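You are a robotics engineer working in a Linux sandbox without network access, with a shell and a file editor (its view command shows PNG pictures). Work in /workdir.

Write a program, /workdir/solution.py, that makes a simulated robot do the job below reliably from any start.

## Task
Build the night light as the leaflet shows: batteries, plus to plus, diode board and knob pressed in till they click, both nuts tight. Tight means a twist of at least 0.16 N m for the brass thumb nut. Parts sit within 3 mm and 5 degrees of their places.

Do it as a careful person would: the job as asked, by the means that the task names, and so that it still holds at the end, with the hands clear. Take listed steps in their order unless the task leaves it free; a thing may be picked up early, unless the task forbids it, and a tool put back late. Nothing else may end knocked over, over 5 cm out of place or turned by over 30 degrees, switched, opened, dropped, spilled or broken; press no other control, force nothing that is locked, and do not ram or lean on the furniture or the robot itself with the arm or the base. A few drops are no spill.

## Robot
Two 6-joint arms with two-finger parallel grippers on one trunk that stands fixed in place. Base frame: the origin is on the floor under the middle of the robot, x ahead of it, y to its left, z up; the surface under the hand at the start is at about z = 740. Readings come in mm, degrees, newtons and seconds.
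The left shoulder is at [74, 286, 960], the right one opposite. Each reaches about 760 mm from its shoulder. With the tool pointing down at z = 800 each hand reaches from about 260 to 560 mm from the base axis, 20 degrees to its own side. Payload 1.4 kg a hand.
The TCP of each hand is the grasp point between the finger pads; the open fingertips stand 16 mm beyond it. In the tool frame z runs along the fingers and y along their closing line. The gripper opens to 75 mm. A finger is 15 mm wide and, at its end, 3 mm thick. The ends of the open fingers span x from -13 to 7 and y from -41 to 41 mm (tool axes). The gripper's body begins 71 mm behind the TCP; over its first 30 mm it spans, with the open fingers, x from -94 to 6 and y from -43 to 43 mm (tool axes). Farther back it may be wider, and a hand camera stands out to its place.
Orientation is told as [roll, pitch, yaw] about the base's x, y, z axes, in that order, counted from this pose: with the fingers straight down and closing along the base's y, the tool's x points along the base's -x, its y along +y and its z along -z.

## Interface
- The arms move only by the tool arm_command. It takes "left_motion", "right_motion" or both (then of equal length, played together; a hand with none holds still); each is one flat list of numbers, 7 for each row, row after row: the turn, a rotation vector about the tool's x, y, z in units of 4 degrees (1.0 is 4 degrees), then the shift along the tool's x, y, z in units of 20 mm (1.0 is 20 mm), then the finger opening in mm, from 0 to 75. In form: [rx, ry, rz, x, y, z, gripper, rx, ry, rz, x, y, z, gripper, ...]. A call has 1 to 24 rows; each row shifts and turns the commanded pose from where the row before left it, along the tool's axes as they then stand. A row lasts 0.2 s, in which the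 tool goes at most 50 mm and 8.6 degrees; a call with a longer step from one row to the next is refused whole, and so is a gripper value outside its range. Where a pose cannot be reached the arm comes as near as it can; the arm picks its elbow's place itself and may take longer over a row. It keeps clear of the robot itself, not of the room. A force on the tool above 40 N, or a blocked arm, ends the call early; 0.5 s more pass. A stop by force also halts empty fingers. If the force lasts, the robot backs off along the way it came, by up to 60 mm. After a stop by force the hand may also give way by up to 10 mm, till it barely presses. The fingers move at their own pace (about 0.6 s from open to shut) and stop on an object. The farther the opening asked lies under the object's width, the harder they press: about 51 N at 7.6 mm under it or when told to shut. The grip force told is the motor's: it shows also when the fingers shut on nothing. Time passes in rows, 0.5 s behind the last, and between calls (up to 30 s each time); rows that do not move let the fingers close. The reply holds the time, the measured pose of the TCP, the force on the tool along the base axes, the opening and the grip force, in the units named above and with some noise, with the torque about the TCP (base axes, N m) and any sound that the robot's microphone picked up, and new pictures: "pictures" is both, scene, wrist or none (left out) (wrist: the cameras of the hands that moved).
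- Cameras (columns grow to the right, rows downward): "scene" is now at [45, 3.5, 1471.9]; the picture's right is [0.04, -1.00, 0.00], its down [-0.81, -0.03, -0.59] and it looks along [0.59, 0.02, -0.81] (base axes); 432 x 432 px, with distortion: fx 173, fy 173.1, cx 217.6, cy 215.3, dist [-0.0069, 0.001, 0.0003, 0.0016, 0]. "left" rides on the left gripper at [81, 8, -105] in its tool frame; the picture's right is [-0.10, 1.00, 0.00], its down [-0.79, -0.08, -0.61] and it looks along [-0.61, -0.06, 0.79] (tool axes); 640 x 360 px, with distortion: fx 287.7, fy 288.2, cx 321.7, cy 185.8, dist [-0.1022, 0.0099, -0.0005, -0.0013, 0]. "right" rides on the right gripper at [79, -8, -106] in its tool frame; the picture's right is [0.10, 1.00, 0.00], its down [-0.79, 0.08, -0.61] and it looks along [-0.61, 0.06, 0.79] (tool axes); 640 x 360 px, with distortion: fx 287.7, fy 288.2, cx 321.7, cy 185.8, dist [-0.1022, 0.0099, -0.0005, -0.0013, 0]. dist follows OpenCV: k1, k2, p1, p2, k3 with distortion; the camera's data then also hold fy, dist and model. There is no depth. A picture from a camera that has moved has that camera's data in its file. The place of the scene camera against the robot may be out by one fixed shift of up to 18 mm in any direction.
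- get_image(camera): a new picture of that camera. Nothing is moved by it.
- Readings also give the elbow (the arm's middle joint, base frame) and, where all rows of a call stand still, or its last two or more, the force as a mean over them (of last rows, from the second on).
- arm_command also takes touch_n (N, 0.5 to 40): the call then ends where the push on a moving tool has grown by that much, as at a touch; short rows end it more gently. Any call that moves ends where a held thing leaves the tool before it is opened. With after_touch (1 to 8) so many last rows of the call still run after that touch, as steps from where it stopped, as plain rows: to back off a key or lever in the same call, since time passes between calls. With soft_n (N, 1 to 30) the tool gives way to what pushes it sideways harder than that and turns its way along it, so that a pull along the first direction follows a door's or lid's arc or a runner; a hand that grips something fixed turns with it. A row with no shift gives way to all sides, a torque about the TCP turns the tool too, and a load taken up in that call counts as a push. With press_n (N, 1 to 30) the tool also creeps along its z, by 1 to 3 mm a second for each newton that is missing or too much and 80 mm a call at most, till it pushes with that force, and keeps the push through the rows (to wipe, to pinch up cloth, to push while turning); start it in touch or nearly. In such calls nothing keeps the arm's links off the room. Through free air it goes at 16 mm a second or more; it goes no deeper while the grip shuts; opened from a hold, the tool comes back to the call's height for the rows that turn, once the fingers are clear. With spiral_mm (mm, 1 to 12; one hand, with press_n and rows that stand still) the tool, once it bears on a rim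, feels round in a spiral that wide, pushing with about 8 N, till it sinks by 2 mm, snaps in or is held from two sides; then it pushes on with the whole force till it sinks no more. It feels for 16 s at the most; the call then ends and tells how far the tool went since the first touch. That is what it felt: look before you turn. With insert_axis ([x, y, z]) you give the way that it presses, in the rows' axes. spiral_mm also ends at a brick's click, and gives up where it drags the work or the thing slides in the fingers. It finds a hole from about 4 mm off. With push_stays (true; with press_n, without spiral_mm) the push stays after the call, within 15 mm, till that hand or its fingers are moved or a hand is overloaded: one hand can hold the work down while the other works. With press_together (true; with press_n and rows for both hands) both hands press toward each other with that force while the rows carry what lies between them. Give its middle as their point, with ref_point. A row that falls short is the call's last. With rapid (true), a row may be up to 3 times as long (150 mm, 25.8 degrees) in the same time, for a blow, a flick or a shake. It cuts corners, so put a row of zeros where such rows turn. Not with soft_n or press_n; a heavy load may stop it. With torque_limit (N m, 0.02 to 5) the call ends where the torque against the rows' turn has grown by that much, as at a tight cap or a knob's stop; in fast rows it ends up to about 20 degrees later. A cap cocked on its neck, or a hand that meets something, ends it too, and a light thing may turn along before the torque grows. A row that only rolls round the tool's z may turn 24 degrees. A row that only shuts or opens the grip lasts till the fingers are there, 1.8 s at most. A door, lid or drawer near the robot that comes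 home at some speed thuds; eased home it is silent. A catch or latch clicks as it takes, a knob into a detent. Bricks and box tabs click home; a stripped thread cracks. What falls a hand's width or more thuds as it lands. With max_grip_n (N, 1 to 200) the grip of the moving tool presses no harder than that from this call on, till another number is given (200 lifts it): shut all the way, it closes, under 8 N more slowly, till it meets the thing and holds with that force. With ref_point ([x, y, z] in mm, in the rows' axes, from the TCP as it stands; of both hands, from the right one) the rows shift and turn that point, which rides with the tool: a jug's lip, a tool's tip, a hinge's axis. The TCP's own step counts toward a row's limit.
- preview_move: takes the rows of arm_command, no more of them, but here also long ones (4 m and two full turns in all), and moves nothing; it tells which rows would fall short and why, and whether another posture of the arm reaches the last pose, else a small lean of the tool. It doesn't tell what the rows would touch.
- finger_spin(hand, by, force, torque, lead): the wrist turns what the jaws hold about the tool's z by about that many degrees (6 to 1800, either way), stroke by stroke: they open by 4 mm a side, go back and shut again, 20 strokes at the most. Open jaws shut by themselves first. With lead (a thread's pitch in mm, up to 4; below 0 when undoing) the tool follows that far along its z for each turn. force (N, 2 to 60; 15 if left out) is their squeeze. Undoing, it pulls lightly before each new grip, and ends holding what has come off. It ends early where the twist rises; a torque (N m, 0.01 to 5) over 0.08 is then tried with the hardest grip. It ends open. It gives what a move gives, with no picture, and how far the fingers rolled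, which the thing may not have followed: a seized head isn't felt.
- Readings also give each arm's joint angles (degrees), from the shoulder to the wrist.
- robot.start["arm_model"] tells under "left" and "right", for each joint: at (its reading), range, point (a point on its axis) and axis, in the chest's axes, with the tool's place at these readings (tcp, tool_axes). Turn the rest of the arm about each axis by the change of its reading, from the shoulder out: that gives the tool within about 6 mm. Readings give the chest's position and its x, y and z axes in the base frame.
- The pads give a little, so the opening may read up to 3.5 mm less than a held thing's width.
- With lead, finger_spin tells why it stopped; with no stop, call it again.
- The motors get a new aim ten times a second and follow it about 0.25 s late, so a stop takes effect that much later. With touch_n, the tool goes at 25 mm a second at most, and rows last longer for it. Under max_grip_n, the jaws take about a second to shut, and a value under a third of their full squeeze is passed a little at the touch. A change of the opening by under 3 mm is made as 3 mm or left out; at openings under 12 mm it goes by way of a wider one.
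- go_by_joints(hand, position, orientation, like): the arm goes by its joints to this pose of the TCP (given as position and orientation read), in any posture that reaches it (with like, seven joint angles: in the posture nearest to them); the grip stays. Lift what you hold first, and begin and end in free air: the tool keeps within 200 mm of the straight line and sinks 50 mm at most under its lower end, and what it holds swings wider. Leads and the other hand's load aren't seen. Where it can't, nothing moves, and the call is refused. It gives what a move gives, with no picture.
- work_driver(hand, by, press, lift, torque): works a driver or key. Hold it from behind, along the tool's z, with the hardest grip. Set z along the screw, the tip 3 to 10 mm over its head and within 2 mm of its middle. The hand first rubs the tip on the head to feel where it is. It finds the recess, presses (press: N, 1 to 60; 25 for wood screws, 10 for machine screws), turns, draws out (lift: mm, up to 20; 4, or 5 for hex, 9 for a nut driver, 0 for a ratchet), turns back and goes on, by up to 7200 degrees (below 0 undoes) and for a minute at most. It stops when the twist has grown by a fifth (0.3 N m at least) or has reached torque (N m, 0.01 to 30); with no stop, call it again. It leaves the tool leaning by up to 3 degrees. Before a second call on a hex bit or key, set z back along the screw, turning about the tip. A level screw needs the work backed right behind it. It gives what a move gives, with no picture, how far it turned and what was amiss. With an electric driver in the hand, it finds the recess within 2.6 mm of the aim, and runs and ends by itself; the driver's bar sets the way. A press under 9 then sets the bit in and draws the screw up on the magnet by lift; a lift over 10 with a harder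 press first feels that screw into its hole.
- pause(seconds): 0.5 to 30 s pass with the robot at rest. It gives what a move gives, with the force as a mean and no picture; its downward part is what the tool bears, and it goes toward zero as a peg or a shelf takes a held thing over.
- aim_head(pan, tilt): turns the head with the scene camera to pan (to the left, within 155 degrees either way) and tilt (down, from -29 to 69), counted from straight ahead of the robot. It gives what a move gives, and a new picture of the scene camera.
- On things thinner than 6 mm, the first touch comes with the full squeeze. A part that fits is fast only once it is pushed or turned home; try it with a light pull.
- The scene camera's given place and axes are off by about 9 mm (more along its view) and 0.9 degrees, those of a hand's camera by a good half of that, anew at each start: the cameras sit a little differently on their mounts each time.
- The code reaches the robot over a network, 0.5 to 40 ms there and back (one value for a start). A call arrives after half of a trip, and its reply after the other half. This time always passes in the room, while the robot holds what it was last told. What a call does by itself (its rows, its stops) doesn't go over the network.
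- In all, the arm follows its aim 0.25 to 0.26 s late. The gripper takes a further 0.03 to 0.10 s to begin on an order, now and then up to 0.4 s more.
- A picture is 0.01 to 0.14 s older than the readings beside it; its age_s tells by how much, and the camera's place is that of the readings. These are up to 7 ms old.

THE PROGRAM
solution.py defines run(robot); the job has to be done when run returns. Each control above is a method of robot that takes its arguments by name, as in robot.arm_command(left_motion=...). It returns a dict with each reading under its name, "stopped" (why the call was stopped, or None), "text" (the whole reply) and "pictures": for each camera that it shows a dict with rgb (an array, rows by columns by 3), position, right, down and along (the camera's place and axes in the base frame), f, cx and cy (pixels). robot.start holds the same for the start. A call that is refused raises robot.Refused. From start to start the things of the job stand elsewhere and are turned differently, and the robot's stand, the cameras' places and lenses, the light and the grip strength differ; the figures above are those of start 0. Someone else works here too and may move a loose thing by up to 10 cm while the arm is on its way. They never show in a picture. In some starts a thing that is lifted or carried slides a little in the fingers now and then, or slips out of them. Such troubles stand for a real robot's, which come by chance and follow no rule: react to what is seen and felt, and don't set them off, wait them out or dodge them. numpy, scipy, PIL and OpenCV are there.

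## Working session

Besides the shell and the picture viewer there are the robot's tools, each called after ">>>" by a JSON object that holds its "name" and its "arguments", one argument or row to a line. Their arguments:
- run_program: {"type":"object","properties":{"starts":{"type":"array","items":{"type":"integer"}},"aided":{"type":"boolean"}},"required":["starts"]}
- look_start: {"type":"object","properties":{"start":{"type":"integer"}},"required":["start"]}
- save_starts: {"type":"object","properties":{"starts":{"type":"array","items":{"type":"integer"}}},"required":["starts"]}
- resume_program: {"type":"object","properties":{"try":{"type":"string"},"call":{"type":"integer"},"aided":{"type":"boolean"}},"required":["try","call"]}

Start 0 reads:
time_s: 0.0
left_position: [268.3, 49.9, 963.0]
left_orientation: [-1.6, -0.5, -0.8]
left_ft_force: [0.4, 0.1, -0.8]
left_torque: [-0.03, 0.03, 0.04]
left_opening: 74.9
left_grip_force: 0.1
left_joint angles: [44.4, 17.1, 0.0, 88.7, 72.8, 89.1, 43.6]
left_elbow: [130.0, 232.1, 1212.1]
right_position: [313.4, -239.7, 990.9]
right_orientation: [1.3, -0.6, 0.5]
right_ft_force: [0.5, -0.1, -0.4]
right_torque: [0.03, 0.02, 0.0]
right_opening: 74.9
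right_grip_force: 0.0
right_joint angles: [10.9, 6.1, 0.0, 95.6, 77.5, 88.8, 10.4]
right_elbow: [107.0, -291.0, 1223.0]
chest position: [-0.1, -0.0, 959.9]
chest axes: [[1.0, 0.0, 0.0], [0.0, 1.0, 0.0], [0.0, 0.0, 1.0]]
head pan, tilt: [2.2, 54.1]
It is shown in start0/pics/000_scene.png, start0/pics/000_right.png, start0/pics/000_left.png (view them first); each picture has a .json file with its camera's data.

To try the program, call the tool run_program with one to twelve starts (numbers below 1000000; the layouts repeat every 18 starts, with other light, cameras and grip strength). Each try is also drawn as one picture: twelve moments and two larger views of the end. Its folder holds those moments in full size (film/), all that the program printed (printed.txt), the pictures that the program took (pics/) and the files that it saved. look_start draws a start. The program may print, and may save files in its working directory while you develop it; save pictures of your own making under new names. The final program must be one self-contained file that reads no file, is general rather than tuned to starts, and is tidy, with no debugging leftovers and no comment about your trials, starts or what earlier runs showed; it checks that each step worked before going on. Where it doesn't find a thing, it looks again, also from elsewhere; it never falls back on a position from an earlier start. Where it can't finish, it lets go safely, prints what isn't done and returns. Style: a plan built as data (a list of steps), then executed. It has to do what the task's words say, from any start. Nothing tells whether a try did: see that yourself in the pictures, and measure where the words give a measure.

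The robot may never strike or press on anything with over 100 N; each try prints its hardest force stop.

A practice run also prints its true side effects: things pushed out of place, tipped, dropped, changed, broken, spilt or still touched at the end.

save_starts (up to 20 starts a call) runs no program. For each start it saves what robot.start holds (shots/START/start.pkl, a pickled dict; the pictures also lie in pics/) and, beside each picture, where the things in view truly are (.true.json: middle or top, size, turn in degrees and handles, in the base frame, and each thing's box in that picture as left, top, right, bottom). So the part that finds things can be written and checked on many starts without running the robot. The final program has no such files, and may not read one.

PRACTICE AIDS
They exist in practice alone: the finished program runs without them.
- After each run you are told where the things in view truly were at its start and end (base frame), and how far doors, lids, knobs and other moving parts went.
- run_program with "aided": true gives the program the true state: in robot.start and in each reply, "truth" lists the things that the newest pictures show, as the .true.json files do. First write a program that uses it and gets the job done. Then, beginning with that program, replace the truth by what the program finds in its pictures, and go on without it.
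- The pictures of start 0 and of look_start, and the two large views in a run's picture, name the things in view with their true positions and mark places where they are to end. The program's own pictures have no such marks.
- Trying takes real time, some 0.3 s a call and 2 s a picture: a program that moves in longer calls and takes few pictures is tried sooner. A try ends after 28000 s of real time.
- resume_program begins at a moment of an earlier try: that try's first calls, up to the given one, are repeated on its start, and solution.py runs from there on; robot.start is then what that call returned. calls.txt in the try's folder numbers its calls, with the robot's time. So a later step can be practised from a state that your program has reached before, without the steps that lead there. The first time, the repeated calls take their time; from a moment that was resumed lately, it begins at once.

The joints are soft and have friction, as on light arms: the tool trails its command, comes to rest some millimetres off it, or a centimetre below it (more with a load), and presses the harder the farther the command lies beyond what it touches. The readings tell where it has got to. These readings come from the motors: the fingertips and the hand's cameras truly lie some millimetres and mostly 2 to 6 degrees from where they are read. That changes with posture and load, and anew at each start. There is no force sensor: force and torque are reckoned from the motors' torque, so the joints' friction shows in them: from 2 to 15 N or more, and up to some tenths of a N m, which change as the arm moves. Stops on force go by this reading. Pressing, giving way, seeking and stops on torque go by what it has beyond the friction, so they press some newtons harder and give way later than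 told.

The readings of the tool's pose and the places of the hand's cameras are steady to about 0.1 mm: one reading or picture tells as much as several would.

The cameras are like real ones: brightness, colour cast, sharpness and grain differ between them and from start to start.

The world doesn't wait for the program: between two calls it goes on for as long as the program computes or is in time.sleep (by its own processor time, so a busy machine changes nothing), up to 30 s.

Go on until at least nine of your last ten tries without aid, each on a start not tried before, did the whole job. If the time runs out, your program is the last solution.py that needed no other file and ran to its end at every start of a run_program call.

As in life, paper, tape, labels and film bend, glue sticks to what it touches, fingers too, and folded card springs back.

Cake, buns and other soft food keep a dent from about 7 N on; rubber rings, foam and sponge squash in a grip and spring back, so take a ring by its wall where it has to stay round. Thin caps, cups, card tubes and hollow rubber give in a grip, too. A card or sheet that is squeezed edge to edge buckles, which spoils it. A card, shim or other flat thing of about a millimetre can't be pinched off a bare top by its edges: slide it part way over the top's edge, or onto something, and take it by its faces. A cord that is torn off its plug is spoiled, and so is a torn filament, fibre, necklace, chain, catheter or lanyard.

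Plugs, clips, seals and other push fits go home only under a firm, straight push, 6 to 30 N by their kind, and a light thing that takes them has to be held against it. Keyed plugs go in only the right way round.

```bash
cd /workdir; ls -laR . | head -50; for f in start0/pics/*.json; do echo $f; cat $f; echo; done; nproc; free -g; python3 -c "import cv2, numpy, scipy; print(cv2.__version__, numpy.__version__, scipy.__version__)"; pip list 2>/dev/null
```

```text
.:
total 16
drwxr-xr-x  4 agent agent 4096 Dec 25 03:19 .
drwxr-xr-x 22 root  root  4096 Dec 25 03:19 ..
drwxr-xr-x  2 agent agent 4096 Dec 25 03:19 pics
drwxr-xr-x  3 agent agent 4096 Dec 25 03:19 start0

./pics:
total 8
drwxr-xr-x 2 agent agent 4096 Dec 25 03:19 .
drwxr-xr-x 4 agent agent 4096 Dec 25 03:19 ..

./start0:
total 12
drwxr-xr-x 3 agent agent 4096 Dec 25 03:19 .
drwxr-xr-x 4 agent agent 4096 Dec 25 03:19 ..
drwxr-xr-x 2 agent agent 4096 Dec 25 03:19 pics

./start0/pics:
total 912
drwxr-xr-x 2 agent agent   4096 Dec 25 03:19 .
drwxr-xr-x 3 agent agent   4096 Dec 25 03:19 ..
-rw-r--r-- 1 agent agent    275 Jan  1  1970 000_left.json
-rw-r--r-- 1 agent agent 291273 Jan  1  1970 000_left.png
-rw-r--r-- 1 agent agent    277 Jan  1  1970 000_right.json
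-rw-r--r-- 1 agent agent 311953 Jan  1  1970 000_right.png
-rw-r--r-- 1 agent agent    270 Jan  1  1970 000_scene.json
-rw-r--r-- 1 agent agent 299883 Jan  1  1970 000_scene.png
start0/pics/000_left.json
{"position": [186.4, 62.3, 1067.7], "right": [0.113, 0.9932, -0.0285], "down": [0.7805, -0.0709, 0.6211], "along": [0.6149, -0.0925, -0.7833], "f": 287.7, "cx": 321.7, "cy": 185.8, "fy": 288.2, "dist": [-0.1022, 0.0099, -0.0005, -0.0013, 0], "model": "radial", "age_s": 0.03}
start0/pics/000_right.json
{"position": [233.4, -250.1, 1096.3], "right": [-0.1049, 0.9943, 0.0203], "down": [0.7799, 0.0696, 0.6221], "along": [0.6171, 0.0811, -0.7826], "f": 287.7, "cx": 321.7, "cy": 185.8, "fy": 288.2, "dist": [-0.1022, 0.0099, -0.0005, -0.0013, 0], "model": "radial", "age_s": 0.036}
start0/pics/000_scene.json
{"position": [45.0, 3.5, 1471.9], "right": [0.0388, -0.9992, 0.0], "down": [-0.8091, -0.0314, -0.5868], "along": [0.5863, 0.0228, -0.8098], "f": 173.0, "cx": 217.6, "cy": 215.3, "fy": 173.1, "dist": [-0.0069, 0.001, 0.0003, 0.0016, 0], "model": "radial", "age_s": 0.038}
2
               total        used        free      shared  buff/cache   available
Mem:               3           0           3           0           0           3
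Swap:              0           0           0
4.12.0 2.3.5 1.16.1
```

View /workdir/start0/pics/000_scene.png

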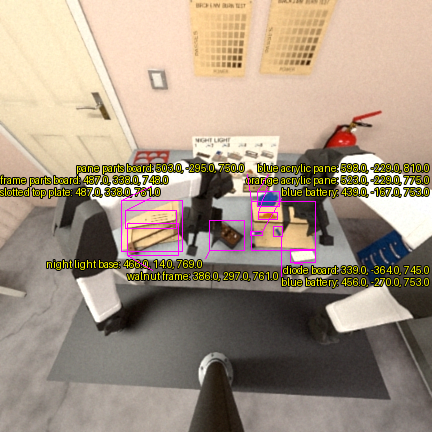

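View /workdir/start0/pics/000_right.png

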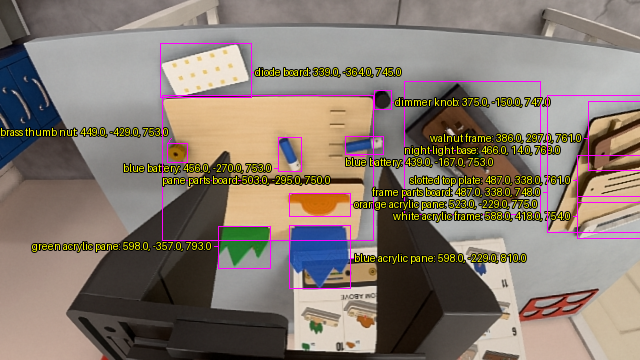

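View /workdir/start0/pics/000_left.png

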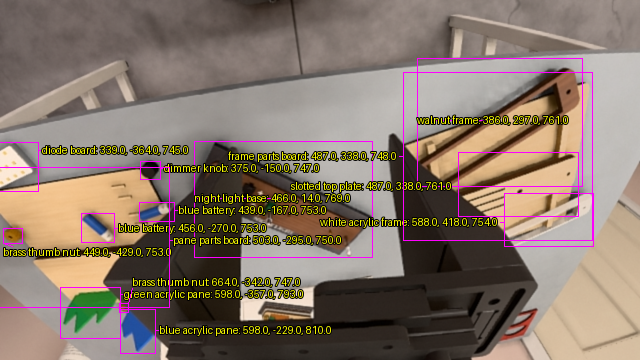

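>>> {"name": "save_starts", "arguments": {
  "starts": [0,1,2,3,4,5,6,7,8,9,10,11,12,13,14,15,16,17]
}}

```text
shots/0: start.pkl, pics/000_scene.true.json, pics/000_right.true.json, pics/000_left.true.json
shots/1: start.pkl, pics/000_scene.true.json, pics/000_right.true.json, pics/000_left.true.json
shots/2: start.pkl, pics/000_scene.true.json, pics/000_right.true.json, pics/000_left.true.json
shots/3: start.pkl, pics/000_scene.true.json, pics/000_right.true.json, pics/000_left.true.json
shots/4: start.pkl, pics/000_scene.true.json, pics/000_right.true.json, pics/000_left.true.json
shots/5: start.pkl, pics/000_scene.true.json, pics/000_right.true.json, pics/000_left.true.json
shots/6: start.pkl, pics/000_scene.true.json, pics/000_right.true.json, pics/000_left.true.json
shots/7: start.pkl, pics/000_scene.true.json, pics/000_right.true.json, pics/000_left.true.json
shots/8: start.pkl, pics/000_scene.true.json, pics/000_right.true.json, pics/000_left.true.json
shots/9: start.pkl, pics/000_scene.true.json, pics/000_right.true.json, pics/000_left.true.json
shots/10: start.pkl, pics/000_scene.true.json, pics/000_right.true.json, pics/000_left.true.json
shots/11: start.pkl, pics/000_scene.true.json, pics/000_right.true.json, pics/000_left.true.json
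shots/12: start.pkl, pics/000_scene.true.json, pics/000_right.true.json, pics/000_left.true.json
shots/13: start.pkl, pics/000_scene.true.json, pics/000_right.true.json, pics/000_left.true.json
shots/14: start.pkl, pics/000_scene.true.json, pics/000_right.true.json, pics/000_left.true.json
shots/15: start.pkl, pics/000_scene.true.json, pics/000_right.true.json, pics/000_left.true.json
shots/16: start.pkl, pics/000_scene.true.json, pics/000_right.true.json, pics/000_left.true.json
shots/17: start.pkl, pics/000_scene.true.json, pics/000_right.true.json, pics/000_left.true.json
```

>>> {"name": "look_start", "arguments": {
  "start": 1
}}

```text
time_s: 0.0
left_position: [308.3, 121.2, 960.6]
left_orientation: [-1.2, 0.1, -0.8]
left_ft_force: [0.1, 0.8, -0.5]
left_torque: [-0.01, 0.02, 0.03]
left_opening: 75.0
left_grip_force: 0.0
left_joint angles: [31.1, 15.1, 0.0, 91.8, 72.5, 89.0, 30.2]
left_elbow: [136.0, 253.8, 1215.0]
right_position: [314.0, -108.2, 960.7]
right_orientation: [0.7, -0.2, 1.1]
right_ft_force: [0.3, -0.4, 0.2]
right_torque: [0.02, 0.01, 0.01]
right_opening: 75.0
right_grip_force: 0.0
right_joint angles: [32.7, 17.7, 0.0, 88.4, 73.4, 89.5, 31.6]
right_elbow: [144.8, -245.9, 1211.2]
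chest position: [0.0, -0.0, 959.9]
chest axes: [[1.0, 0.0, 0.0], [0.0, 1.0, 0.0], [0.0, 0.0, 1.0]]
head pan, tilt: [6.5, 62.5]
pictures: runs/002_start1/pics/000_scene.png, runs/002_start1/pics/000_right.png, runs/002_start1/pics/000_left.png
```

```bash
cd /workdir; ls shots/0 shots/0/pics; for f in shots/0/pics/*.true.json; do echo $f; python3 -c "
import json,sys
d=json.load(open('$f'))
for t in (d if isinstance(d,list) else d.items()): print(t)
"; done; python3 -c "
import pickle
d=pickle.load(open('shots/0/start.pkl','rb'))
for k,v in d.items():
    if k!='pictures': print(k, v)
    else:
        for c,p in v.items(): print(c, {a:(b if a!='rgb' else b.shape) for a,b in p.items()})
"
```

```text
shots/0:
pics
start.pkl

shots/0/pics:
000_left.json
000_left.png
000_left.true.json
000_right.json
000_right.png
000_right.true.json
000_scene.json
000_scene.png
000_scene.true.json
shots/0/pics/000_left.true.json
('time_s', 0.0)
('things', [{'name': 'night light base', 'centre': [466.0, 14.0, 769.0], 'size': [250.0, 90.0, 59.0], 'yaw': 51.0, 'tilt': 0, 'foot_top_z': [740.0, 799.0], 'box': [194, 141, 372, 257]}, {'name': 'walnut frame', 'centre': [386.0, 297.0, 761.0], 'size': [234.0, 58.0, 10.0], 'yaw': 121.0, 'tilt': 0, 'foot_top_z': [756.0, 766.0], 'box': [417, 58, 582, 186]}, {'name': 'white acrylic frame', 'centre': [588.0, 418.0, 754.0], 'size': [234.0, 58.0, 10.0], 'yaw': 116.0, 'tilt': 12, 'foot_top_z': [740.0, 769.0], 'box': [504, 193, 593, 246]}, {'name': 'slotted top plate', 'centre': [487.0, 338.0, 761.0], 'size': [234.0, 58.0, 10.0], 'yaw': -76.0, 'tilt': 0, 'foot_top_z': [756.0, 766.0], 'box': [458, 152, 578, 216]}, {'name': 'orange acrylic pane', 'centre': [523.0, -229.0, 775.0], 'size': [92.0, 4.0, 59.0], 'yaw': -90.0, 'tilt': 0, 'foot_top_z': [746.0, 805.0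]}, {'name': 'green acrylic pane', 'centre': [598.0, -357.0, 793.0], 'size': [92.0, 4.0, 94.0], 'yaw': -90.0, 'tilt': 0, 'foot_top_z': [746.0, 840.0], 'box': [60, 287, 120, 338]}, {'name': 'blue acrylic pane', 'centre': [598.0, -229.0, 810.0], 'size': [92.0, 4.0, 128.0], 'yaw': -90.0, 'tilt': 0, 'foot_top_z': [746.0, 874.0], 'box': [120, 309, 155, 353]}, {'name': 'diode board', 'centre': [339.0, -364.0, 745.0], 'size': [96.0, 42.0, 10.0], 'yaw': -78.0, 'tilt': 0, 'foot_top_z': [740.0, 750.0], 'box': [-25, 142, 38, 191]}, {'name': 'dimmer knob', 'centre': [375.0, -150.0, 747.0], 'size': [20.0, 20.0, 15.0], 'yaw': -57.0, 'tilt': 0, 'foot_top_z': [740.0, 755.0], 'box': [140, 161, 160, 179]}, {'name': 'blue battery', 'centre': [439.0, -167.0, 753.0], 'size': [50.0, 14.0, 14.0], 'yaw': 103.0, 'tilt': 0, 'foot_top_z': [746.0, 760.0], 'box': [139, 202, 174, 221]}, {'name': 'blue battery', 'centre': [456.0, -270.0, 753.0], 'size': [50.0, 14.0, 14.0], 'yaw': 18.0, 'tilt': 0, 'foot_top_z': [746.0, 760.0], 'box': [81, 213, 114, 242]}, {'name': 'brass thumb nut', 'centre': [664.0, -342.0, 747.0], 'size': [24.0, 24.0, 14.0], 'yaw': 71.0, 'tilt': 0, 'foot_top_z': [740.0, 754.0], 'box': [119, 303, 128, 312]}, {'name': 'brass thumb nut', 'centre': [449.0, -429.0, 753.0], 'size': [24.0, 24.0, 14.0], 'yaw': -174.0, 'tilt': 0, 'foot_top_z': [746.0, 760.0], 'box': [3, 228, 22, 243]}, {'name': 'pane parts board', 'centre': [503.0, -295.0, 750.0], 'size': [270.0, 260.0, 20.0], 'yaw': -90.0, 'tilt': 0, 'foot_top_z': [740.0, 760.0], 'box': [-14, 167, 169, 307]}, {'name': 'frame parts board', 'centre': [487.0, 338.0, 748.0], 'size': [270.0, 260.0, 16.0], 'yaw': -76.0, 'tilt': 0, 'foot_top_z': [740.0, 756.0], 'box': [403, 72, 592, 240]}])
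shots/0/pics/000_right.true.json
('time_s', 0.0)
('things', [{'name': 'night light base', 'centre': [466.0, 14.0, 769.0], 'size': [250.0, 90.0, 59.0], 'yaw': 51.0, 'tilt': 0, 'foot_top_z': [740.0, 799.0], 'box': [404, 81, 540, 214]}, {'name': 'walnut frame', 'centre': [386.0, 297.0, 761.0], 'size': [234.0, 58.0, 10.0], 'yaw': 121.0, 'tilt': 0, 'foot_top_z': [756.0, 766.0], 'box': [588, 101, 664, 170]}, {'name': 'white acrylic frame', 'centre': [588.0, 418.0, 754.0], 'size': [234.0, 58.0, 10.0], 'yaw': 116.0, 'tilt': 12, 'foot_top_z': [740.0, 769.0], 'box': [577, 196, 664, 238]}, {'name': 'slotted top plate', 'centre': [487.0, 338.0, 761.0], 'size': [234.0, 58.0, 10.0], 'yaw': -76.0, 'tilt': 0, 'foot_top_z': [756.0, 766.0], 'box': [577, 155, 664, 202]}, {'name': 'orange acrylic pane', 'centre': [523.0, -229.0, 775.0], 'size': [92.0, 4.0, 59.0], 'yaw': -90.0, 'tilt': 0, 'foot_top_z': [746.0, 805.0], 'box': [289, 193, 350, 216]}, {'name': 'green acrylic pane', 'centre': [598.0, -357.0, 793.0], 'size': [92.0, 4.0, 94.0], 'yaw': -90.0, 'tilt': 0, 'foot_top_z': [746.0, 840.0], 'box': [218, 226, 270, 268]}, {'name': 'blue acrylic pane', 'centre': [598.0, -229.0, 810.0], 'size': [92.0, 4.0, 128.0], 'yaw': -90.0, 'tilt': 0, 'foot_top_z': [746.0, 874.0], 'box': [289, 225, 350, 288]}, {'name': 'diode board', 'centre': [339.0, -364.0, 745.0], 'size': [96.0, 42.0, 10.0], 'yaw': -78.0, 'tilt': 0, 'foot_top_z': [740.0, 750.0], 'box': [160, 43, 251, 97]}, {'name': 'dimmer knob', 'centre': [375.0, -150.0, 747.0], 'size': [20.0, 20.0, 15.0], 'yaw': -57.0, 'tilt': 0, 'foot_top_z': [740.0, 755.0], 'box': [374, 90, 391, 109]}, {'name': 'blue battery', 'centre': [439.0, -167.0, 753.0], 'size': [50.0, 14.0, 14.0], 'yaw': 103.0, 'tilt': 0, 'foot_top_z': [746.0, 760.0], 'box': [345, 136, 383, 154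]}, {'name': 'blue battery', 'centre': [456.0, -270.0, 753.0], 'size': [50.0, 14.0, 14.0], 'yaw': 18.0, 'tilt': 0, 'foot_top_z': [746.0, 760.0], 'box': [278, 137, 301, 171]}, {'name': 'brass thumb nut', 'centre': [664.0, -342.0, 747.0], 'size': [24.0, 24.0, 14.0], 'yaw': 71.0, 'tilt': 0, 'foot_top_z': [740.0, 754.0]}, {'name': 'brass thumb nut', 'centre': [449.0, -429.0, 753.0], 'size': [24.0, 24.0, 14.0], 'yaw': -174.0, 'tilt': 0, 'foot_top_z': [746.0, 760.0], 'box': [167, 143, 187, 162]}, {'name': 'pane parts board', 'centre': [503.0, -295.0, 750.0], 'size': [270.0, 260.0, 20.0], 'yaw': -90.0, 'tilt': 0, 'foot_top_z': [740.0, 760.0], 'box': [162, 95, 373, 240]}, {'name': 'frame parts board', 'centre': [487.0, 338.0, 748.0], 'size': [270.0, 260.0, 16.0], 'yaw': -76.0, 'tilt': 0, 'foot_top_z': [740.0, 756.0], 'box': [547, 95, 663, 232]}])
shots/0/pics/000_scene.true.json
('time_s', 0.0)
('things', [{'name': 'night light base', 'centre': [466.0, 14.0, 769.0], 'size': [250.0, 90.0, 59.0], 'yaw': 51.0, 'tilt': 0, 'foot_top_z': [740.0, 799.0], 'box': [209, 220, 244, 250]}, {'name': 'walnut frame', 'centre': [386.0, 297.0, 761.0], 'size': [234.0, 58.0, 10.0], 'yaw': 121.0, 'tilt': 0, 'foot_top_z': [756.0, 766.0], 'box': [127, 223, 178, 255]}, {'name': 'white acrylic frame', 'centre': [588.0, 418.0, 754.0], 'size': [234.0, 58.0, 10.0], 'yaw': 116.0, 'tilt': 12, 'foot_top_z': [740.0, 769.0]}, {'name': 'slotted top plate', 'centre': [487.0, 338.0, 761.0], 'size': [234.0, 58.0, 10.0], 'yaw': -76.0, 'tilt': 0, 'foot_top_z': [756.0, 766.0], 'box': [125, 210, 176, 228]}, {'name': 'orange acrylic pane', 'centre': [523.0, -229.0, 775.0], 'size': [92.0, 4.0, 59.0], 'yaw': -90.0, 'tilt': 0, 'foot_top_z': [746.0, 805.0], 'box': [258, 212, 277, 219]}, {'name': 'green acrylic pane', 'centre':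 [598.0, -357.0, 793.0], 'size': [92.0, 4.0, 94.0], 'yaw': -90.0, 'tilt': 0, 'foot_top_z': [746.0, 840.0]}, {'name': 'blue acrylic pane', 'centre': [598.0, -229.0, 810.0], 'size': [92.0, 4.0, 128.0], 'yaw': -90.0, 'tilt': 0, 'foot_top_z': [746.0, 874.0], 'box': [257, 191, 279, 206]}, {'name': 'diode board', 'centre': [339.0, -364.0, 745.0], 'size': [96.0, 42.0, 10.0], 'yaw': -78.0, 'tilt': 0, 'foot_top_z': [740.0, 750.0], 'box': [290, 249, 315, 262]}, {'name': 'dimmer knob', 'centre': [375.0, -150.0, 747.0], 'size': [20.0, 20.0, 15.0], 'yaw': -57.0, 'tilt': 0, 'foot_top_z': [740.0, 755.0]}, {'name': 'blue battery', 'centre': [439.0, -167.0, 753.0], 'size': [50.0, 14.0, 14.0], 'yaw': 103.0, 'tilt': 0, 'foot_top_z': [746.0, 760.0], 'box': [250, 231, 262, 235]}, {'name': 'blue battery', 'centre': [456.0, -270.0, 753.0], 'size': [50.0, 14.0, 14.0], 'yaw': 18.0, 'tilt': 0, 'foot_top_z': [746.0, 760.0], 'box': [273, 226, 282, 236]}, {'name': 'brass thumb nut', 'centre': [664.0, -342.0, 747.0], 'size': [24.0, 24.0, 14.0], 'yaw': 71.0, 'tilt': 0, 'foot_top_z': [740.0, 754.0]}, {'name': 'brass thumb nut', 'centre': [449.0, -429.0, 753.0], 'size': [24.0, 24.0, 14.0], 'yaw': -174.0, 'tilt': 0, 'foot_top_z': [746.0, 760.0]}, {'name': 'pane parts board', 'centre': [503.0, -295.0, 750.0], 'size': [270.0, 260.0, 20.0], 'yaw': -90.0, 'tilt': 0, 'foot_top_z': [740.0, 760.0], 'box': [251, 201, 315, 250]}, {'name': 'frame parts board', 'centre': [487.0, 338.0, 748.0], 'size': [270.0, 260.0, 16.0], 'yaw': -76.0, 'tilt': 0, 'foot_top_z': [740.0, 756.0], 'box': [121, 200, 182, 251]}])
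stopped None
text time_s: 0.0
left_position: [268.3, 49.9, 963.0]
left_orientation: [-1.6, -0.5, -0.8]
left_ft_force: [0.4, 0.1, -0.8]
left_torque: [-0.03, 0.03, 0.04]
left_opening: 74.9
left_grip_force: 0.1
left_joint angles: [44.4, 17.1, 0.0, 88.7, 72.8, 89.1, 43.6]
left_elbow: [130.0, 232.1, 1212.1]
right_position: [313.4, -239.7, 990.9]
right_orientation: [1.3, -0.6, 0.5]
right_ft_force: [0.5, -0.1, -0.4]
right_torque: [0.03, 0.02, 0.0]
right_opening: 74.9
right_grip_force: 0.0
right_joint angles: [10.9, 6.1, 0.0, 95.6, 77.5, 88.8, 10.4]
right_elbow: [107.0, -291.0, 1223.0]
chest position: [-0.1, -0.0, 959.9]
chest axes: [[1.0, 0.0, 0.0], [0.0, 1.0, 0.0], [0.0, 0.0, 1.0]]
head pan, tilt: [2.2, 54.1]
time_s 0.0
left_position [268.3, 49.9, 963.0]
left_orientation [-1.6, -0.5, -0.8]
left_ft_force [0.4, 0.1, -0.8]
left_torque [-0.03, 0.03, 0.04]
left_opening 74.9
left_grip_force 0.1
left_joint angles [44.4, 17.1, 0.0, 88.7, 72.8, 89.1, 43.6]
left_elbow [130.0, 232.1, 1212.1]
right_position [313.4, -239.7, 990.9]
right_orientation [1.3, -0.6, 0.5]
right_ft_force [0.5, -0.1, -0.4]
right_torque [0.03, 0.02, 0.0]
right_opening 74.9
right_grip_force 0.0
right_joint angles [10.9, 6.1, 0.0, 95.6, 77.5, 88.8, 10.4]
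right_elbow [107.0, -291.0, 1223.0]
chest position [-0.1, -0.0, 959.9]
chest axes [[1.0, 0.0, 0.0], [0.0, 1.0, 0.0], [0.0, 0.0, 1.0]]
head pan, tilt [2.2, 54.1]
scene {'position': array([  45. ,    3.5, 1471.9]), 'right': array([ 0.0388, -0.9992,  0.    ]), 'down': array([-0.8091, -0.0314, -0.5868]), 'along': array([ 0.5863,  0.0228, -0.8098]), 'f': 173.0, 'cx': 217.6, 'cy': 215.3, 'fy': 173.1, 'dist': array([-0.0069,  0.001 ,  0.0003,  0.0016,  0.    ]), 'model': 'radial', 'age_s': 0.038, 'rgb': (432, 432, 3)}
right {'position': array([ 233.4, -250.1, 1096.3]), 'right': array([-0.1049,  0.9943,  0.0203]), 'down': array([0.7799, 0.0696, 0.6221]), 'along': array([ 0.6171,  0.0811, -0.7826]), 'f': 287.7, 'cx': 321.7, 'cy': 185.8, 'fy': 288.2, 'dist': array([-0.1022,  0.0099, -0.0005, -0.0013,  0.    ]), 'model': 'radial', 'age_s': 0.036, 'rgb': (360, 640, 3)}
left {'position': array([ 186.4,   62.3, 1067.7]), 'right': array([ 0.113 ,  0.9932, -0.0285]), 'down': array([ 0.7805, -0.0709,  0.6211]), 'along': array([ 0.6149, -0.0925, -0.7833]), 'f': 287.7, 'cx': 321.7, 'cy': 185.8, 'fy': 288.2, 'dist': array([-0.1022,  0.0099, -0.0005, -0.0013,  0.    ]), 'model': 'radial', 'age_s': 0.03, 'rgb': (360, 640, 3)}
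arm_model {'left': {'at': [44.43, 17.08, 0.0, 88.68, 72.77, 89.15, 43.59], 'range': [[-148.0, 173.0], [-88.0, 118.0], [0.0, 0.0], [2.0, 175.0], [-88.0, 88.0], [2.0, 178.0], [-118.0, 118.0]], 'point': [[60.0, 300.0, -40.9], [74.3, 286.0, 0.0], [74.3, 286.0, 0.0], [129.6, 231.7, 252.3], [309.6, 55.2, 243.5], [339.2, 26.2, 170.6], [311.3, 52.9, 134.3]], 'axis': [[0.0, 0.0, -1.0], [0.7001, 0.714, 0.0], [0.0, 0.0, 0.0], [0.7001, 0.714, 0.0], [0.7001, 0.714, 0.0], [0.7138, -0.6999, 0.0255], [-0.0078, 0.0285, 0.9996]], 'slides': [False, False, False, False, False, False, False], 'tcp': [268.3, 49.8, 3.0], 'tool_axes': [[-0.9999, 0.0148, -0.0082], [0.015, 0.9995, -0.0284], [0.0078, -0.0285, -0.9996]]}, 'right': {'at': [10.89, 6.11, 0.0, 95.6, 77.49, 88.82, 10.43], 'range': [[-148.0, 173.0], [-88.0, 118.0], [0.0, 0.0], [2.0, 175.0], [-88.0, 88.0], [2.0, 178.0], [-118.0, 118.0]], 'point': [[60.0, -300.0, -40.9], [79.6, -296.2, 0.0], [79.6, -296.2, 0.0], [107.2, -290.9, 262.5], [354.8, -243.3, 271.6], [394.6, -235.7, 198.1], [356.1, -242.3, 162.3]], 'axis': [[0.0, 0.0, 1.0], [-0.1889, 0.982, 0.0], [0.0, 0.0, 0.0], [-0.1889, 0.982, 0.0], [-0.1889, 0.982, 0.0], [-0.9819, -0.1889, -0.014], [0.0099, 0.0228, -0.9997]], 'slides': [False, False, False, False, False, False, False], 'tcp': [313.4, -239.7, 30.9], 'tool_axes': [[-0.9999, -0.0079, -0.0101], [-0.0082, 0.9997, 0.0227], [0.0099, 0.0228, -0.9997]]}}
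```

```bash
cd /workdir; mkdir -p tools view; cat > tools/mont.py <<'EOF'
import sys, cv2, numpy as np
# usage: mont.py out cols scale files...
out=sys.argv[1]; cols=int(sys.argv[2]); sc=float(sys.argv[3]); fs=sys.argv[4:]
ims=[]
for f in fs:
    crop=None
    if ':' in f:
        f,c=f.split(':'); crop=[int(x) for x in c.split(',')]
    im=cv2.imread(f)
    if crop: im=im[crop[1]:crop[3],crop[0]:crop[2]]
    im=cv2.resize(im,None,fx=sc,fy=sc,interpolation=cv2.INTER_CUBIC if sc>1 else cv2.INTER_AREA)
    p=f.split('/'); lab=(p[-3][:14]+'/' if len(p)>2 else '')+p[-1][:-4]
    cv2.putText(im,lab,(3,12),0,0.4,(0,0,0),3); cv2.putText(im,lab,(3,12),0,0.4,(0,255,255),1)
    ims.append(im)
h=max(i.shape[0] for i in ims); w=max(i.shape[1] for i in ims)
rows=(len(ims)+cols-1)//cols
M=np.zeros((rows*h,cols*w,3),np.uint8)
for k,i in enumerate(ims): M[(k//cols)*h:(k//cols)*h+i.shape[0],(k%cols)*w:(k%cols)*w+i.shape[1]]=i
cv2.imwrite(out,M)
EOF
python3 tools/mont.py view/a.png 3 2 $(for i in 0 1 2 3 4 5 6 7 8; do echo shots/$i/pics/000_scene.png:80,100,350,300; done)
python3 - <<'EOF'
import json
for s in range(18):
    T={}
    for c in ['scene','left','right']:
        for t in json.load(open(f'shots/{s}/pics/000_{c}.true.json'))['things']:
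            T[(t['name'],tuple(t['centre']))]=t
    print(s, '; '.join(f"{k[0].replace('acrylic ','')} {[int(x) for x in t['centre']]} {t['yaw']:.0f}"+(f" t{t['tilt']}" if t['tilt'] else '') for k,t in sorted(T.items())))
EOF
```

```text
0 blue pane [598, -229, 810] -90; blue battery [439, -167, 753] 103; blue battery [456, -270, 753] 18; brass thumb nut [449, -429, 753] -174; brass thumb nut [664, -342, 747] 71; dimmer knob [375, -150, 747] -57; diode board [339, -364, 745] -78; frame parts board [487, 338, 748] -76; green pane [598, -357, 793] -90; night light base [466, 14, 769] 51; orange pane [523, -229, 775] -90; pane parts board [503, -295, 750] -90; slotted top plate [487, 338, 761] -76; walnut frame [386, 297, 761] 121; white frame [588, 418, 754] 116 t12
1 blue pane [548, -129, 810] -90; blue battery [319, -160, 752] 176 t13; blue battery [399, -176, 753] 81; brass thumb nut [430, -345, 747] -12; brass thumb nut [440, -238, 753] 67; dimmer knob [313, -119, 750] 128 t19; diode board [304, -331, 749] 52 t5; frame parts board [463, 421, 748] -87; green pane [548, -257, 793] -90; night light base [386, 109, 769] 157; orange pane [473, -129, 775] -90; pane parts board [453, -195, 750] -90; slotted top plate [463, 421, 761] -87; walnut frame [364, 348, 759] 107 t4; white frame [553, 425, 761] -87
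2 blue pane [448, -179, 810] -90; blue battery [244, -203, 753] 160; blue battery [273, -70, 747] 2 t75; brass thumb nut [331, -281, 753] -62; brass thumb nut [514, -279, 747] 73; dimmer knob [218, -151, 751] -57 t32; diode board [218, -297, 750] -7 t6; frame parts board [327, 400, 748] -89; green pane [448, -307, 793] -90; night light base [347, 91, 769] -137; night light leaflet [659, 34, 873] -92; orange pane [373, -179, 775] -90; pane parts board [353, -245, 750] -90; slotted top plate [327, 400, 761] -89; walnut frame [213, 494, 755] -83 t14; white frame [435, 442, 758] -72 t3
3 blue pane [598, -229, 810] -90; blue battery [403, -205, 753] -90; blue battery [442, -162, 753] 62; brass thumb nut [340, -349, 747] -166; brass thumb nut [372, -448, 747] -57; dimmer knob [444, -244, 753] -93; diode board [450, -340, 751] 142; frame parts board [516, 347, 748] -95; green pane [598, -357, 793] -90; night light base [482, 1, 769] -159; orange pane [523, -229, 775] -90; pane parts board [503, -295, 750] -90; slotted top plate [516, 347, 761] -95; walnut frame [397, 324, 755] -99 t17; white frame [614, 367, 756] 79 t11
4 blue pane [533, -126, 810] -84; blue battery [337, -123, 753] -84; blue battery [419, -190, 753] 91; brass thumb nut [357, -225, 753] -142; brass thumb nut [414, -263, 753] -62; dimmer knob [331, -175, 753] -175; diode board [353, -315, 751] 92; frame parts board [433, 468, 748] -93; green pane [547, -253, 793] -84; night light base [412, 142, 769] 155; orange pane [458, -134, 775] -84; pane parts board [446, -202, 750] -84; slotted top plate [433, 468, 761] -93; walnut frame [326, 485, 760] -93 t11; white frame [550, 528, 755] -85 t13
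5 blue pane [498, -79, 810] -90; blue battery [294, -20, 753] -84; blue battery [305, -110, 753] 177; brass thumb nut [237, -168, 747] 46; brass thumb nut [378, -302, 747] -90; dimmer knob [377, -13, 753] 64; diode board [282, -300, 748] -26 t9; frame parts board [383, 472, 748] -89; green pane [498, -207, 793] -90; night light base [419, 187, 769] -60; night light leaflet [674, 116, 873] -95; orange pane [423, -79, 775] -90; pane parts board [403, -145, 750] -90; slotted top plate [393, 527, 759] 94 t4; walnut frame [293, 470, 761] -89; white frame [522, 517, 750] -115 t4
6 blue pane [598, -229, 810] -90; blue battery [337, -272, 747] -83 t107; blue battery [405, -174, 753] 22; dimmer knob [552, -148, 747] -39; diode board [354, -425, 749] 76 t7; frame parts board [477, 323, 748] -86; green pane [598, -357, 793] -90; night light base [447, 39, 769] 137; orange pane [523, -229, 775] -90; pane parts board [503, -295, 750] -90; slotted top plate [477, 323, 761] -86; walnut frame [366, 334, 761] 80; white frame [587, 385, 758] -68 t4
7 blue pane [598, -79, 810] -90; blue battery [377, -25, 753] 155; blue battery [393, -116, 753] 156; brass thumb nut [334, -165, 747] -50; brass thumb nut [344, -286, 747] -102; dimmer knob [463, -22, 753] 88; diode board [460, -226, 751] 116; frame parts board [518, 489, 748] -90; green pane [598, -207, 793] -90; night light base [472, 153, 769] 131; orange pane [523, -79, 775] -90; pane parts board [503, -145, 750] -90; slotted top plate [518, 489, 761] -90; walnut frame [421, 585, 761] -94; white frame [633, 550, 755] -73 t11
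8 blue pane [448, -179, 810] -90; blue battery [237, -171, 753] -68; blue battery [325, -74, 747] -176 t84; brass thumb nut [197, -262, 747] -99; dimmer knob [245, -227, 753] -84; diode board [277, -399, 748] -2 t8; frame parts board [349, 415, 748] -104; green pane [448, -307, 793] -90; night light base [307, 125, 769] -167; night light leaflet [628, -1, 873] -87; orange pane [373, -179, 775] -90; pane parts board [353, -245, 750] -90; slotted top plate [341, 408, 761] 73; walnut frame [234, 441, 761] 79; white frame [437, 393, 761] -104
9 blue pane [548, -229, 810] -90; blue battery [340, -188, 753] -173; blue battery [361, -259, 753] 47; brass thumb nut [290, -311, 747] 103; brass thumb nut [613, -347, 747] -133; dimmer knob [426, -150, 750] 168 t20; diode board [342, -410, 751] -25; frame parts board [473, 333, 748] -89; green pane [548, -357, 793] -90; night light base [392, 24, 769] -111; night light leaflet [731, -55, 873] -81; orange pane [473, -229, 775] -90; pane parts board [453, -295, 750] -90; slotted top plate [473, 333, 761] -89; walnut frame [383, 331, 761] -89; white frame [585, 403, 756] 81 t15
10 blue pane [598, -229, 810] -90; blue battery [400, -163, 753] -27; blue battery [491, -180, 753] -92; brass thumb nut [384, -352, 753] 66; brass thumb nut [468, -340, 753] 90; dimmer knob [366, -285, 751] 72 t24; diode board [367, -451, 745] 177; frame parts board [516, 286, 748] -89; green pane [598, -357, 793] -90; night light base [507, 39, 769] 25; orange pane [523, -229, 775] -90; pane parts board [503, -295, 750] -90; slotted top plate [516, 286, 761] -89; walnut frame [426, 285, 761] -89; white frame [606, 287, 761] -89
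11 blue pane [598, -229, 810] -90; blue battery [298, -217, 747] 102 t112; blue battery [377, -269, 753] 177; brass thumb nut [338, -333, 747] 45; brass thumb nut [479, -424, 753] 147; dimmer knob [416, -302, 753] -163; diode board [394, -396, 751] 93; frame parts board [498, 319, 748] -101; green pane [598, -357, 793] -90; night light base [513, 44, 769] 175; orange pane [523, -229, 775] -90; pane parts board [503, -295, 750] -90; slotted top plate [498, 319, 761] -101; walnut frame [409, 336, 761] -101; white frame [586, 303, 761] -101
12 blue pane [498, -129, 810] -90; blue battery [297, -49, 751] 89 t10; blue battery [353, -105, 753] -90; brass thumb nut [234, -216, 747] -68; dimmer knob [387, -115, 753] 19; diode board [303, -334, 750] -113 t6; frame parts board [413, 421, 748] -85; green pane [498, -257, 793] -90; night light base [349, 76, 769] 172; night light leaflet [663, 45, 873] -86; orange pane [423, -129, 775] -90; pane parts board [403, -195, 750] -90; slotted top plate [413, 421, 761] -85; walnut frame [288, 472, 756] -68 t15; white frame [503, 440, 761] -89
13 blue pane [598, -279, 810] -90; blue battery [384, -287, 753] 163; blue battery [448, -223, 753] -141; brass thumb nut [475, -435, 753] -126; brass thumb nut [647, -409, 747] -84; dimmer knob [487, -311, 753] 95; diode board [347, -395, 749] -116 t5; frame parts board [512, 285, 748] -83; green pane [598, -407, 793] -90; night light base [453, -36, 769] -66; orange pane [523, -279, 775] -90; pane parts board [503, -345, 750] -90; slotted top plate [505, 364, 760] 88 t4; walnut frame [423, 274, 761] -83; white frame [602, 296, 761] -83
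14 blue pane [498, -79, 810] -90; blue battery [307, 0, 747] -175; blue battery [382, -31, 753] -109; brass thumb nut [322, -302, 747] 10; brass thumb nut [390, -171, 753] -73; dimmer knob [388, -103, 753] -17; diode board [264, -161, 750] 116 t7; frame parts board [400, 502, 748] -90; green pane [498, -207, 793] -90; night light base [417, 213, 769] -12; night light leaflet [703, 215, 873] -82; orange pane [423, -79, 775] -90; pane parts board [403, -145, 750] -90; slotted top plate [400, 502, 761] -90; walnut frame [288, 554, 755] 90 t17; white frame [497, 513, 761] 92
15 blue pane [548, -229, 810] -90; blue battery [353, -205, 753] -90; blue battery [442, -250, 753] -87; brass thumb nut [441, -428, 753] 62; dimmer knob [400, -274, 753] 150; diode board [321, -424, 750] 121 t16; frame parts board [465, 367, 748] -89; green pane [548, -357, 793] -90; night light base [413, 6, 769] 96; orange pane [473, -229, 775] -90; pane parts board [453, -295, 750] -90; slotted top plate [486, 353, 761] 93; walnut frame [334, 362, 759] 103 t17; white frame [592, 453, 753] 88 t18
16 blue pane [598, -179, 810] -90; blue battery [389, -126, 753] -156; blue battery [453, -115, 753] -93; brass thumb nut [377, -284, 753] -58; brass thumb nut [462, -395, 747] 86; dimmer knob [419, -207, 753] 120; diode board [386, -384, 751] 83 t7; green pane [598, -307, 793] -90; night light base [460, 33, 769] 6; orange pane [523, -179, 775] -90; pane parts board [503, -245, 750] -90; slotted top plate [485, 453, 759] -78 t4; walnut frame [367, 319, 753] 97 t18; white frame [634, 453, 753] 101 t18
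17 blue pane [507, -257, 810] -87; blue battery [269, -157, 747] -148; blue battery [399, -223, 753] 101; brass thumb nut [233, -311, 747] 168; brass thumb nut [244, -435, 747] 56; dimmer knob [336, -151, 747] -100; diode board [329, -362, 751] 81; frame parts board [414, 343, 748] -97; green pane [514, -385, 793] -87; night light base [366, -11, 769] 167; orange pane [432, -261, 775] -87; pane parts board [416, -328, 750] -87; slotted top plate [414, 343, 761] -97; walnut frame [306, 451, 755] -86 t14; white frame [503, 332, 761] -97
```

View /workdir/view/a.png

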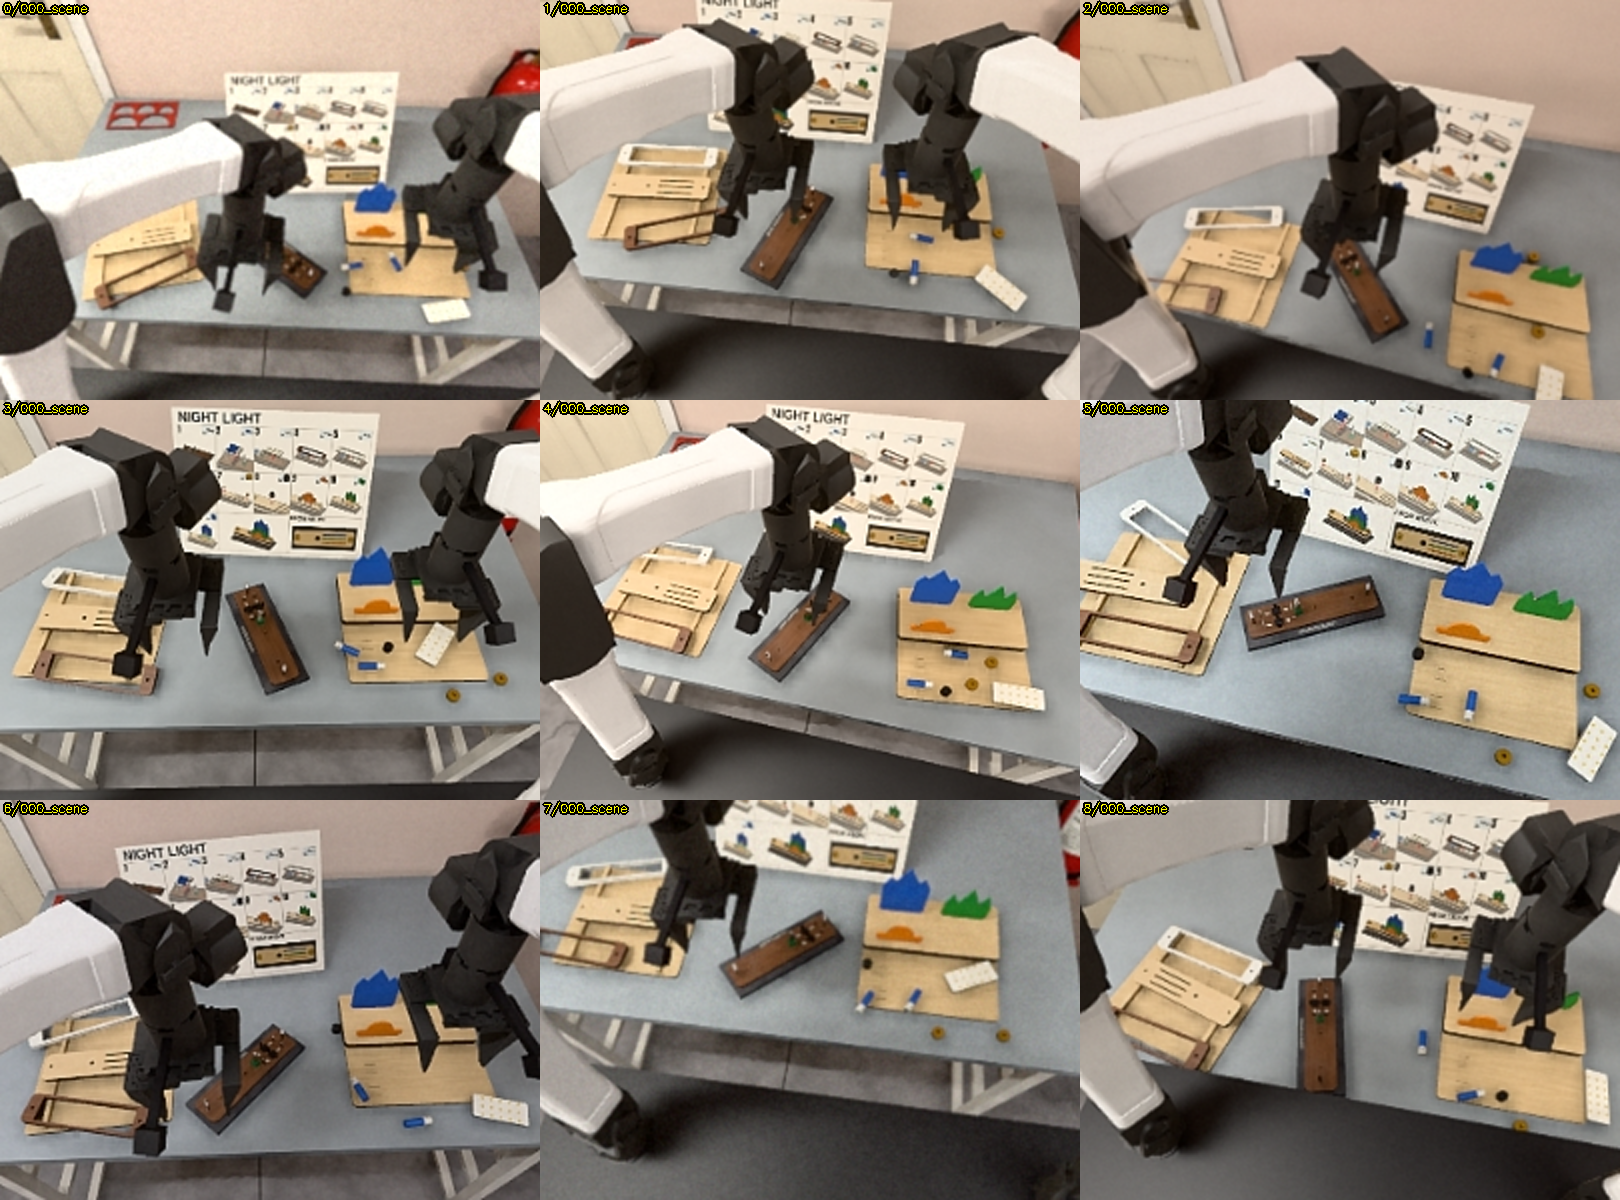

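```bash
cd /workdir; cat > tools/lib0.py <<'EOF'
import numpy as np, cv2, pickle, time
from scipy.spatial.transform import Rotation as Rot
np.set_printoptions(precision=1, suppress=True, linewidth=200)
R0 = np.diag([-1., 1., -1.])
def rpy(r, p, y): return Rot.from_euler('xyz', [r, p, y], degrees=True).as_matrix() @ R0
def to_rpy(R): return Rot.from_matrix(R @ R0.T).as_euler('xyz', degrees=True)
class Arm:
    def __init__(s, robot, side):
        s.robot, s.side = robot, side
        s.take(robot.start); s.cp, s.cR = s.p.copy(), s.R.copy(); s.g = 75.
    def take(s, r):
        s.r = r
        s.p = np.array(r[s.side + '_position'], float); s.R = rpy(*r[s.side + '_orientation'])
    def rows(s, p, R, g=None, step=40., turn=8., hold=0):
        g = s.g if g is None else g
        rv = Rot.from_matrix(s.cR.T @ R).as_rotvec()
        n = max(1, int(np.ceil(max(np.linalg.norm(p - s.cp) / step, np.degrees(np.linalg.norm(rv)) / turn))))
        out = []; Rk = s.cR.copy(); d = (p - s.cp) / n
        for k in range(n):
            out.append(list(np.degrees(rv) / n / 4) + list(Rk.T @ d / 20) + [g])
            Rk = Rk @ Rot.from_rotvec(rv / n).as_matrix()
        out += [[0] * 6 + [g]] * hold
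        s.cp, s.cR, s.g = np.array(p, float), R, g
        return out
    def go(s, p, R=None, g=None, step=40., turn=8., hold=0, **kw):
        rows = s.rows(np.array(p, float), s.cR if R is None else R, g, step, turn, hold)
        for i in range(0, len(rows), 24):
            r = s.robot.arm_command(**{s.side + '_motion': [float(x) for row in rows[i:i + 24] for x in row]}, **kw)
        s.take(r)
        print(s.side, 'cmd', s.cp, to_rpy(s.cR), 'err', s.p - s.cp, np.degrees(Rot.from_matrix(s.R @ s.cR.T).as_rotvec()), 'F', r[s.side + '_ft_force'], r['stopped'])
        return r
EOF
cat tools/lib0.py > solution.py; cat >> solution.py <<'EOF'
def run(robot):
    L, R = Arm(robot, 'left'), Arm(robot, 'right')
    print(robot.start.get('truth'))
    r = L.go([330, 330, 1000], rpy(0,0,0))
    print(r['text']); print(r.keys())
    r = R.go([330, -300, 1000], rpy(0,0,0))
    robot.get_image(camera='scene')
    for z in (960, 880, 820):
        for y in (-70, 30, 130):
            R.go([530, y, z], rpy(0, -45, 15))
            t=time.time(); r=robot.get_image(camera='right'); print(time.time()-t)
    print(r['text'], r.keys())
    R.go([450, 0, 950], rpy(0, -45, 15))
    R.go([347, 91, 900], rpy(0, 0, 40))
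    r=robot.get_image(camera='right')
    R.go([387, 121, 860], rpy(0, 0, 40))
    r=robot.get_image(camera='right')
    R.go([387, 121, 860], rpy(0, 25, 40))
    r=robot.get_image(camera='right')
EOF
```

```text
(no output)
```

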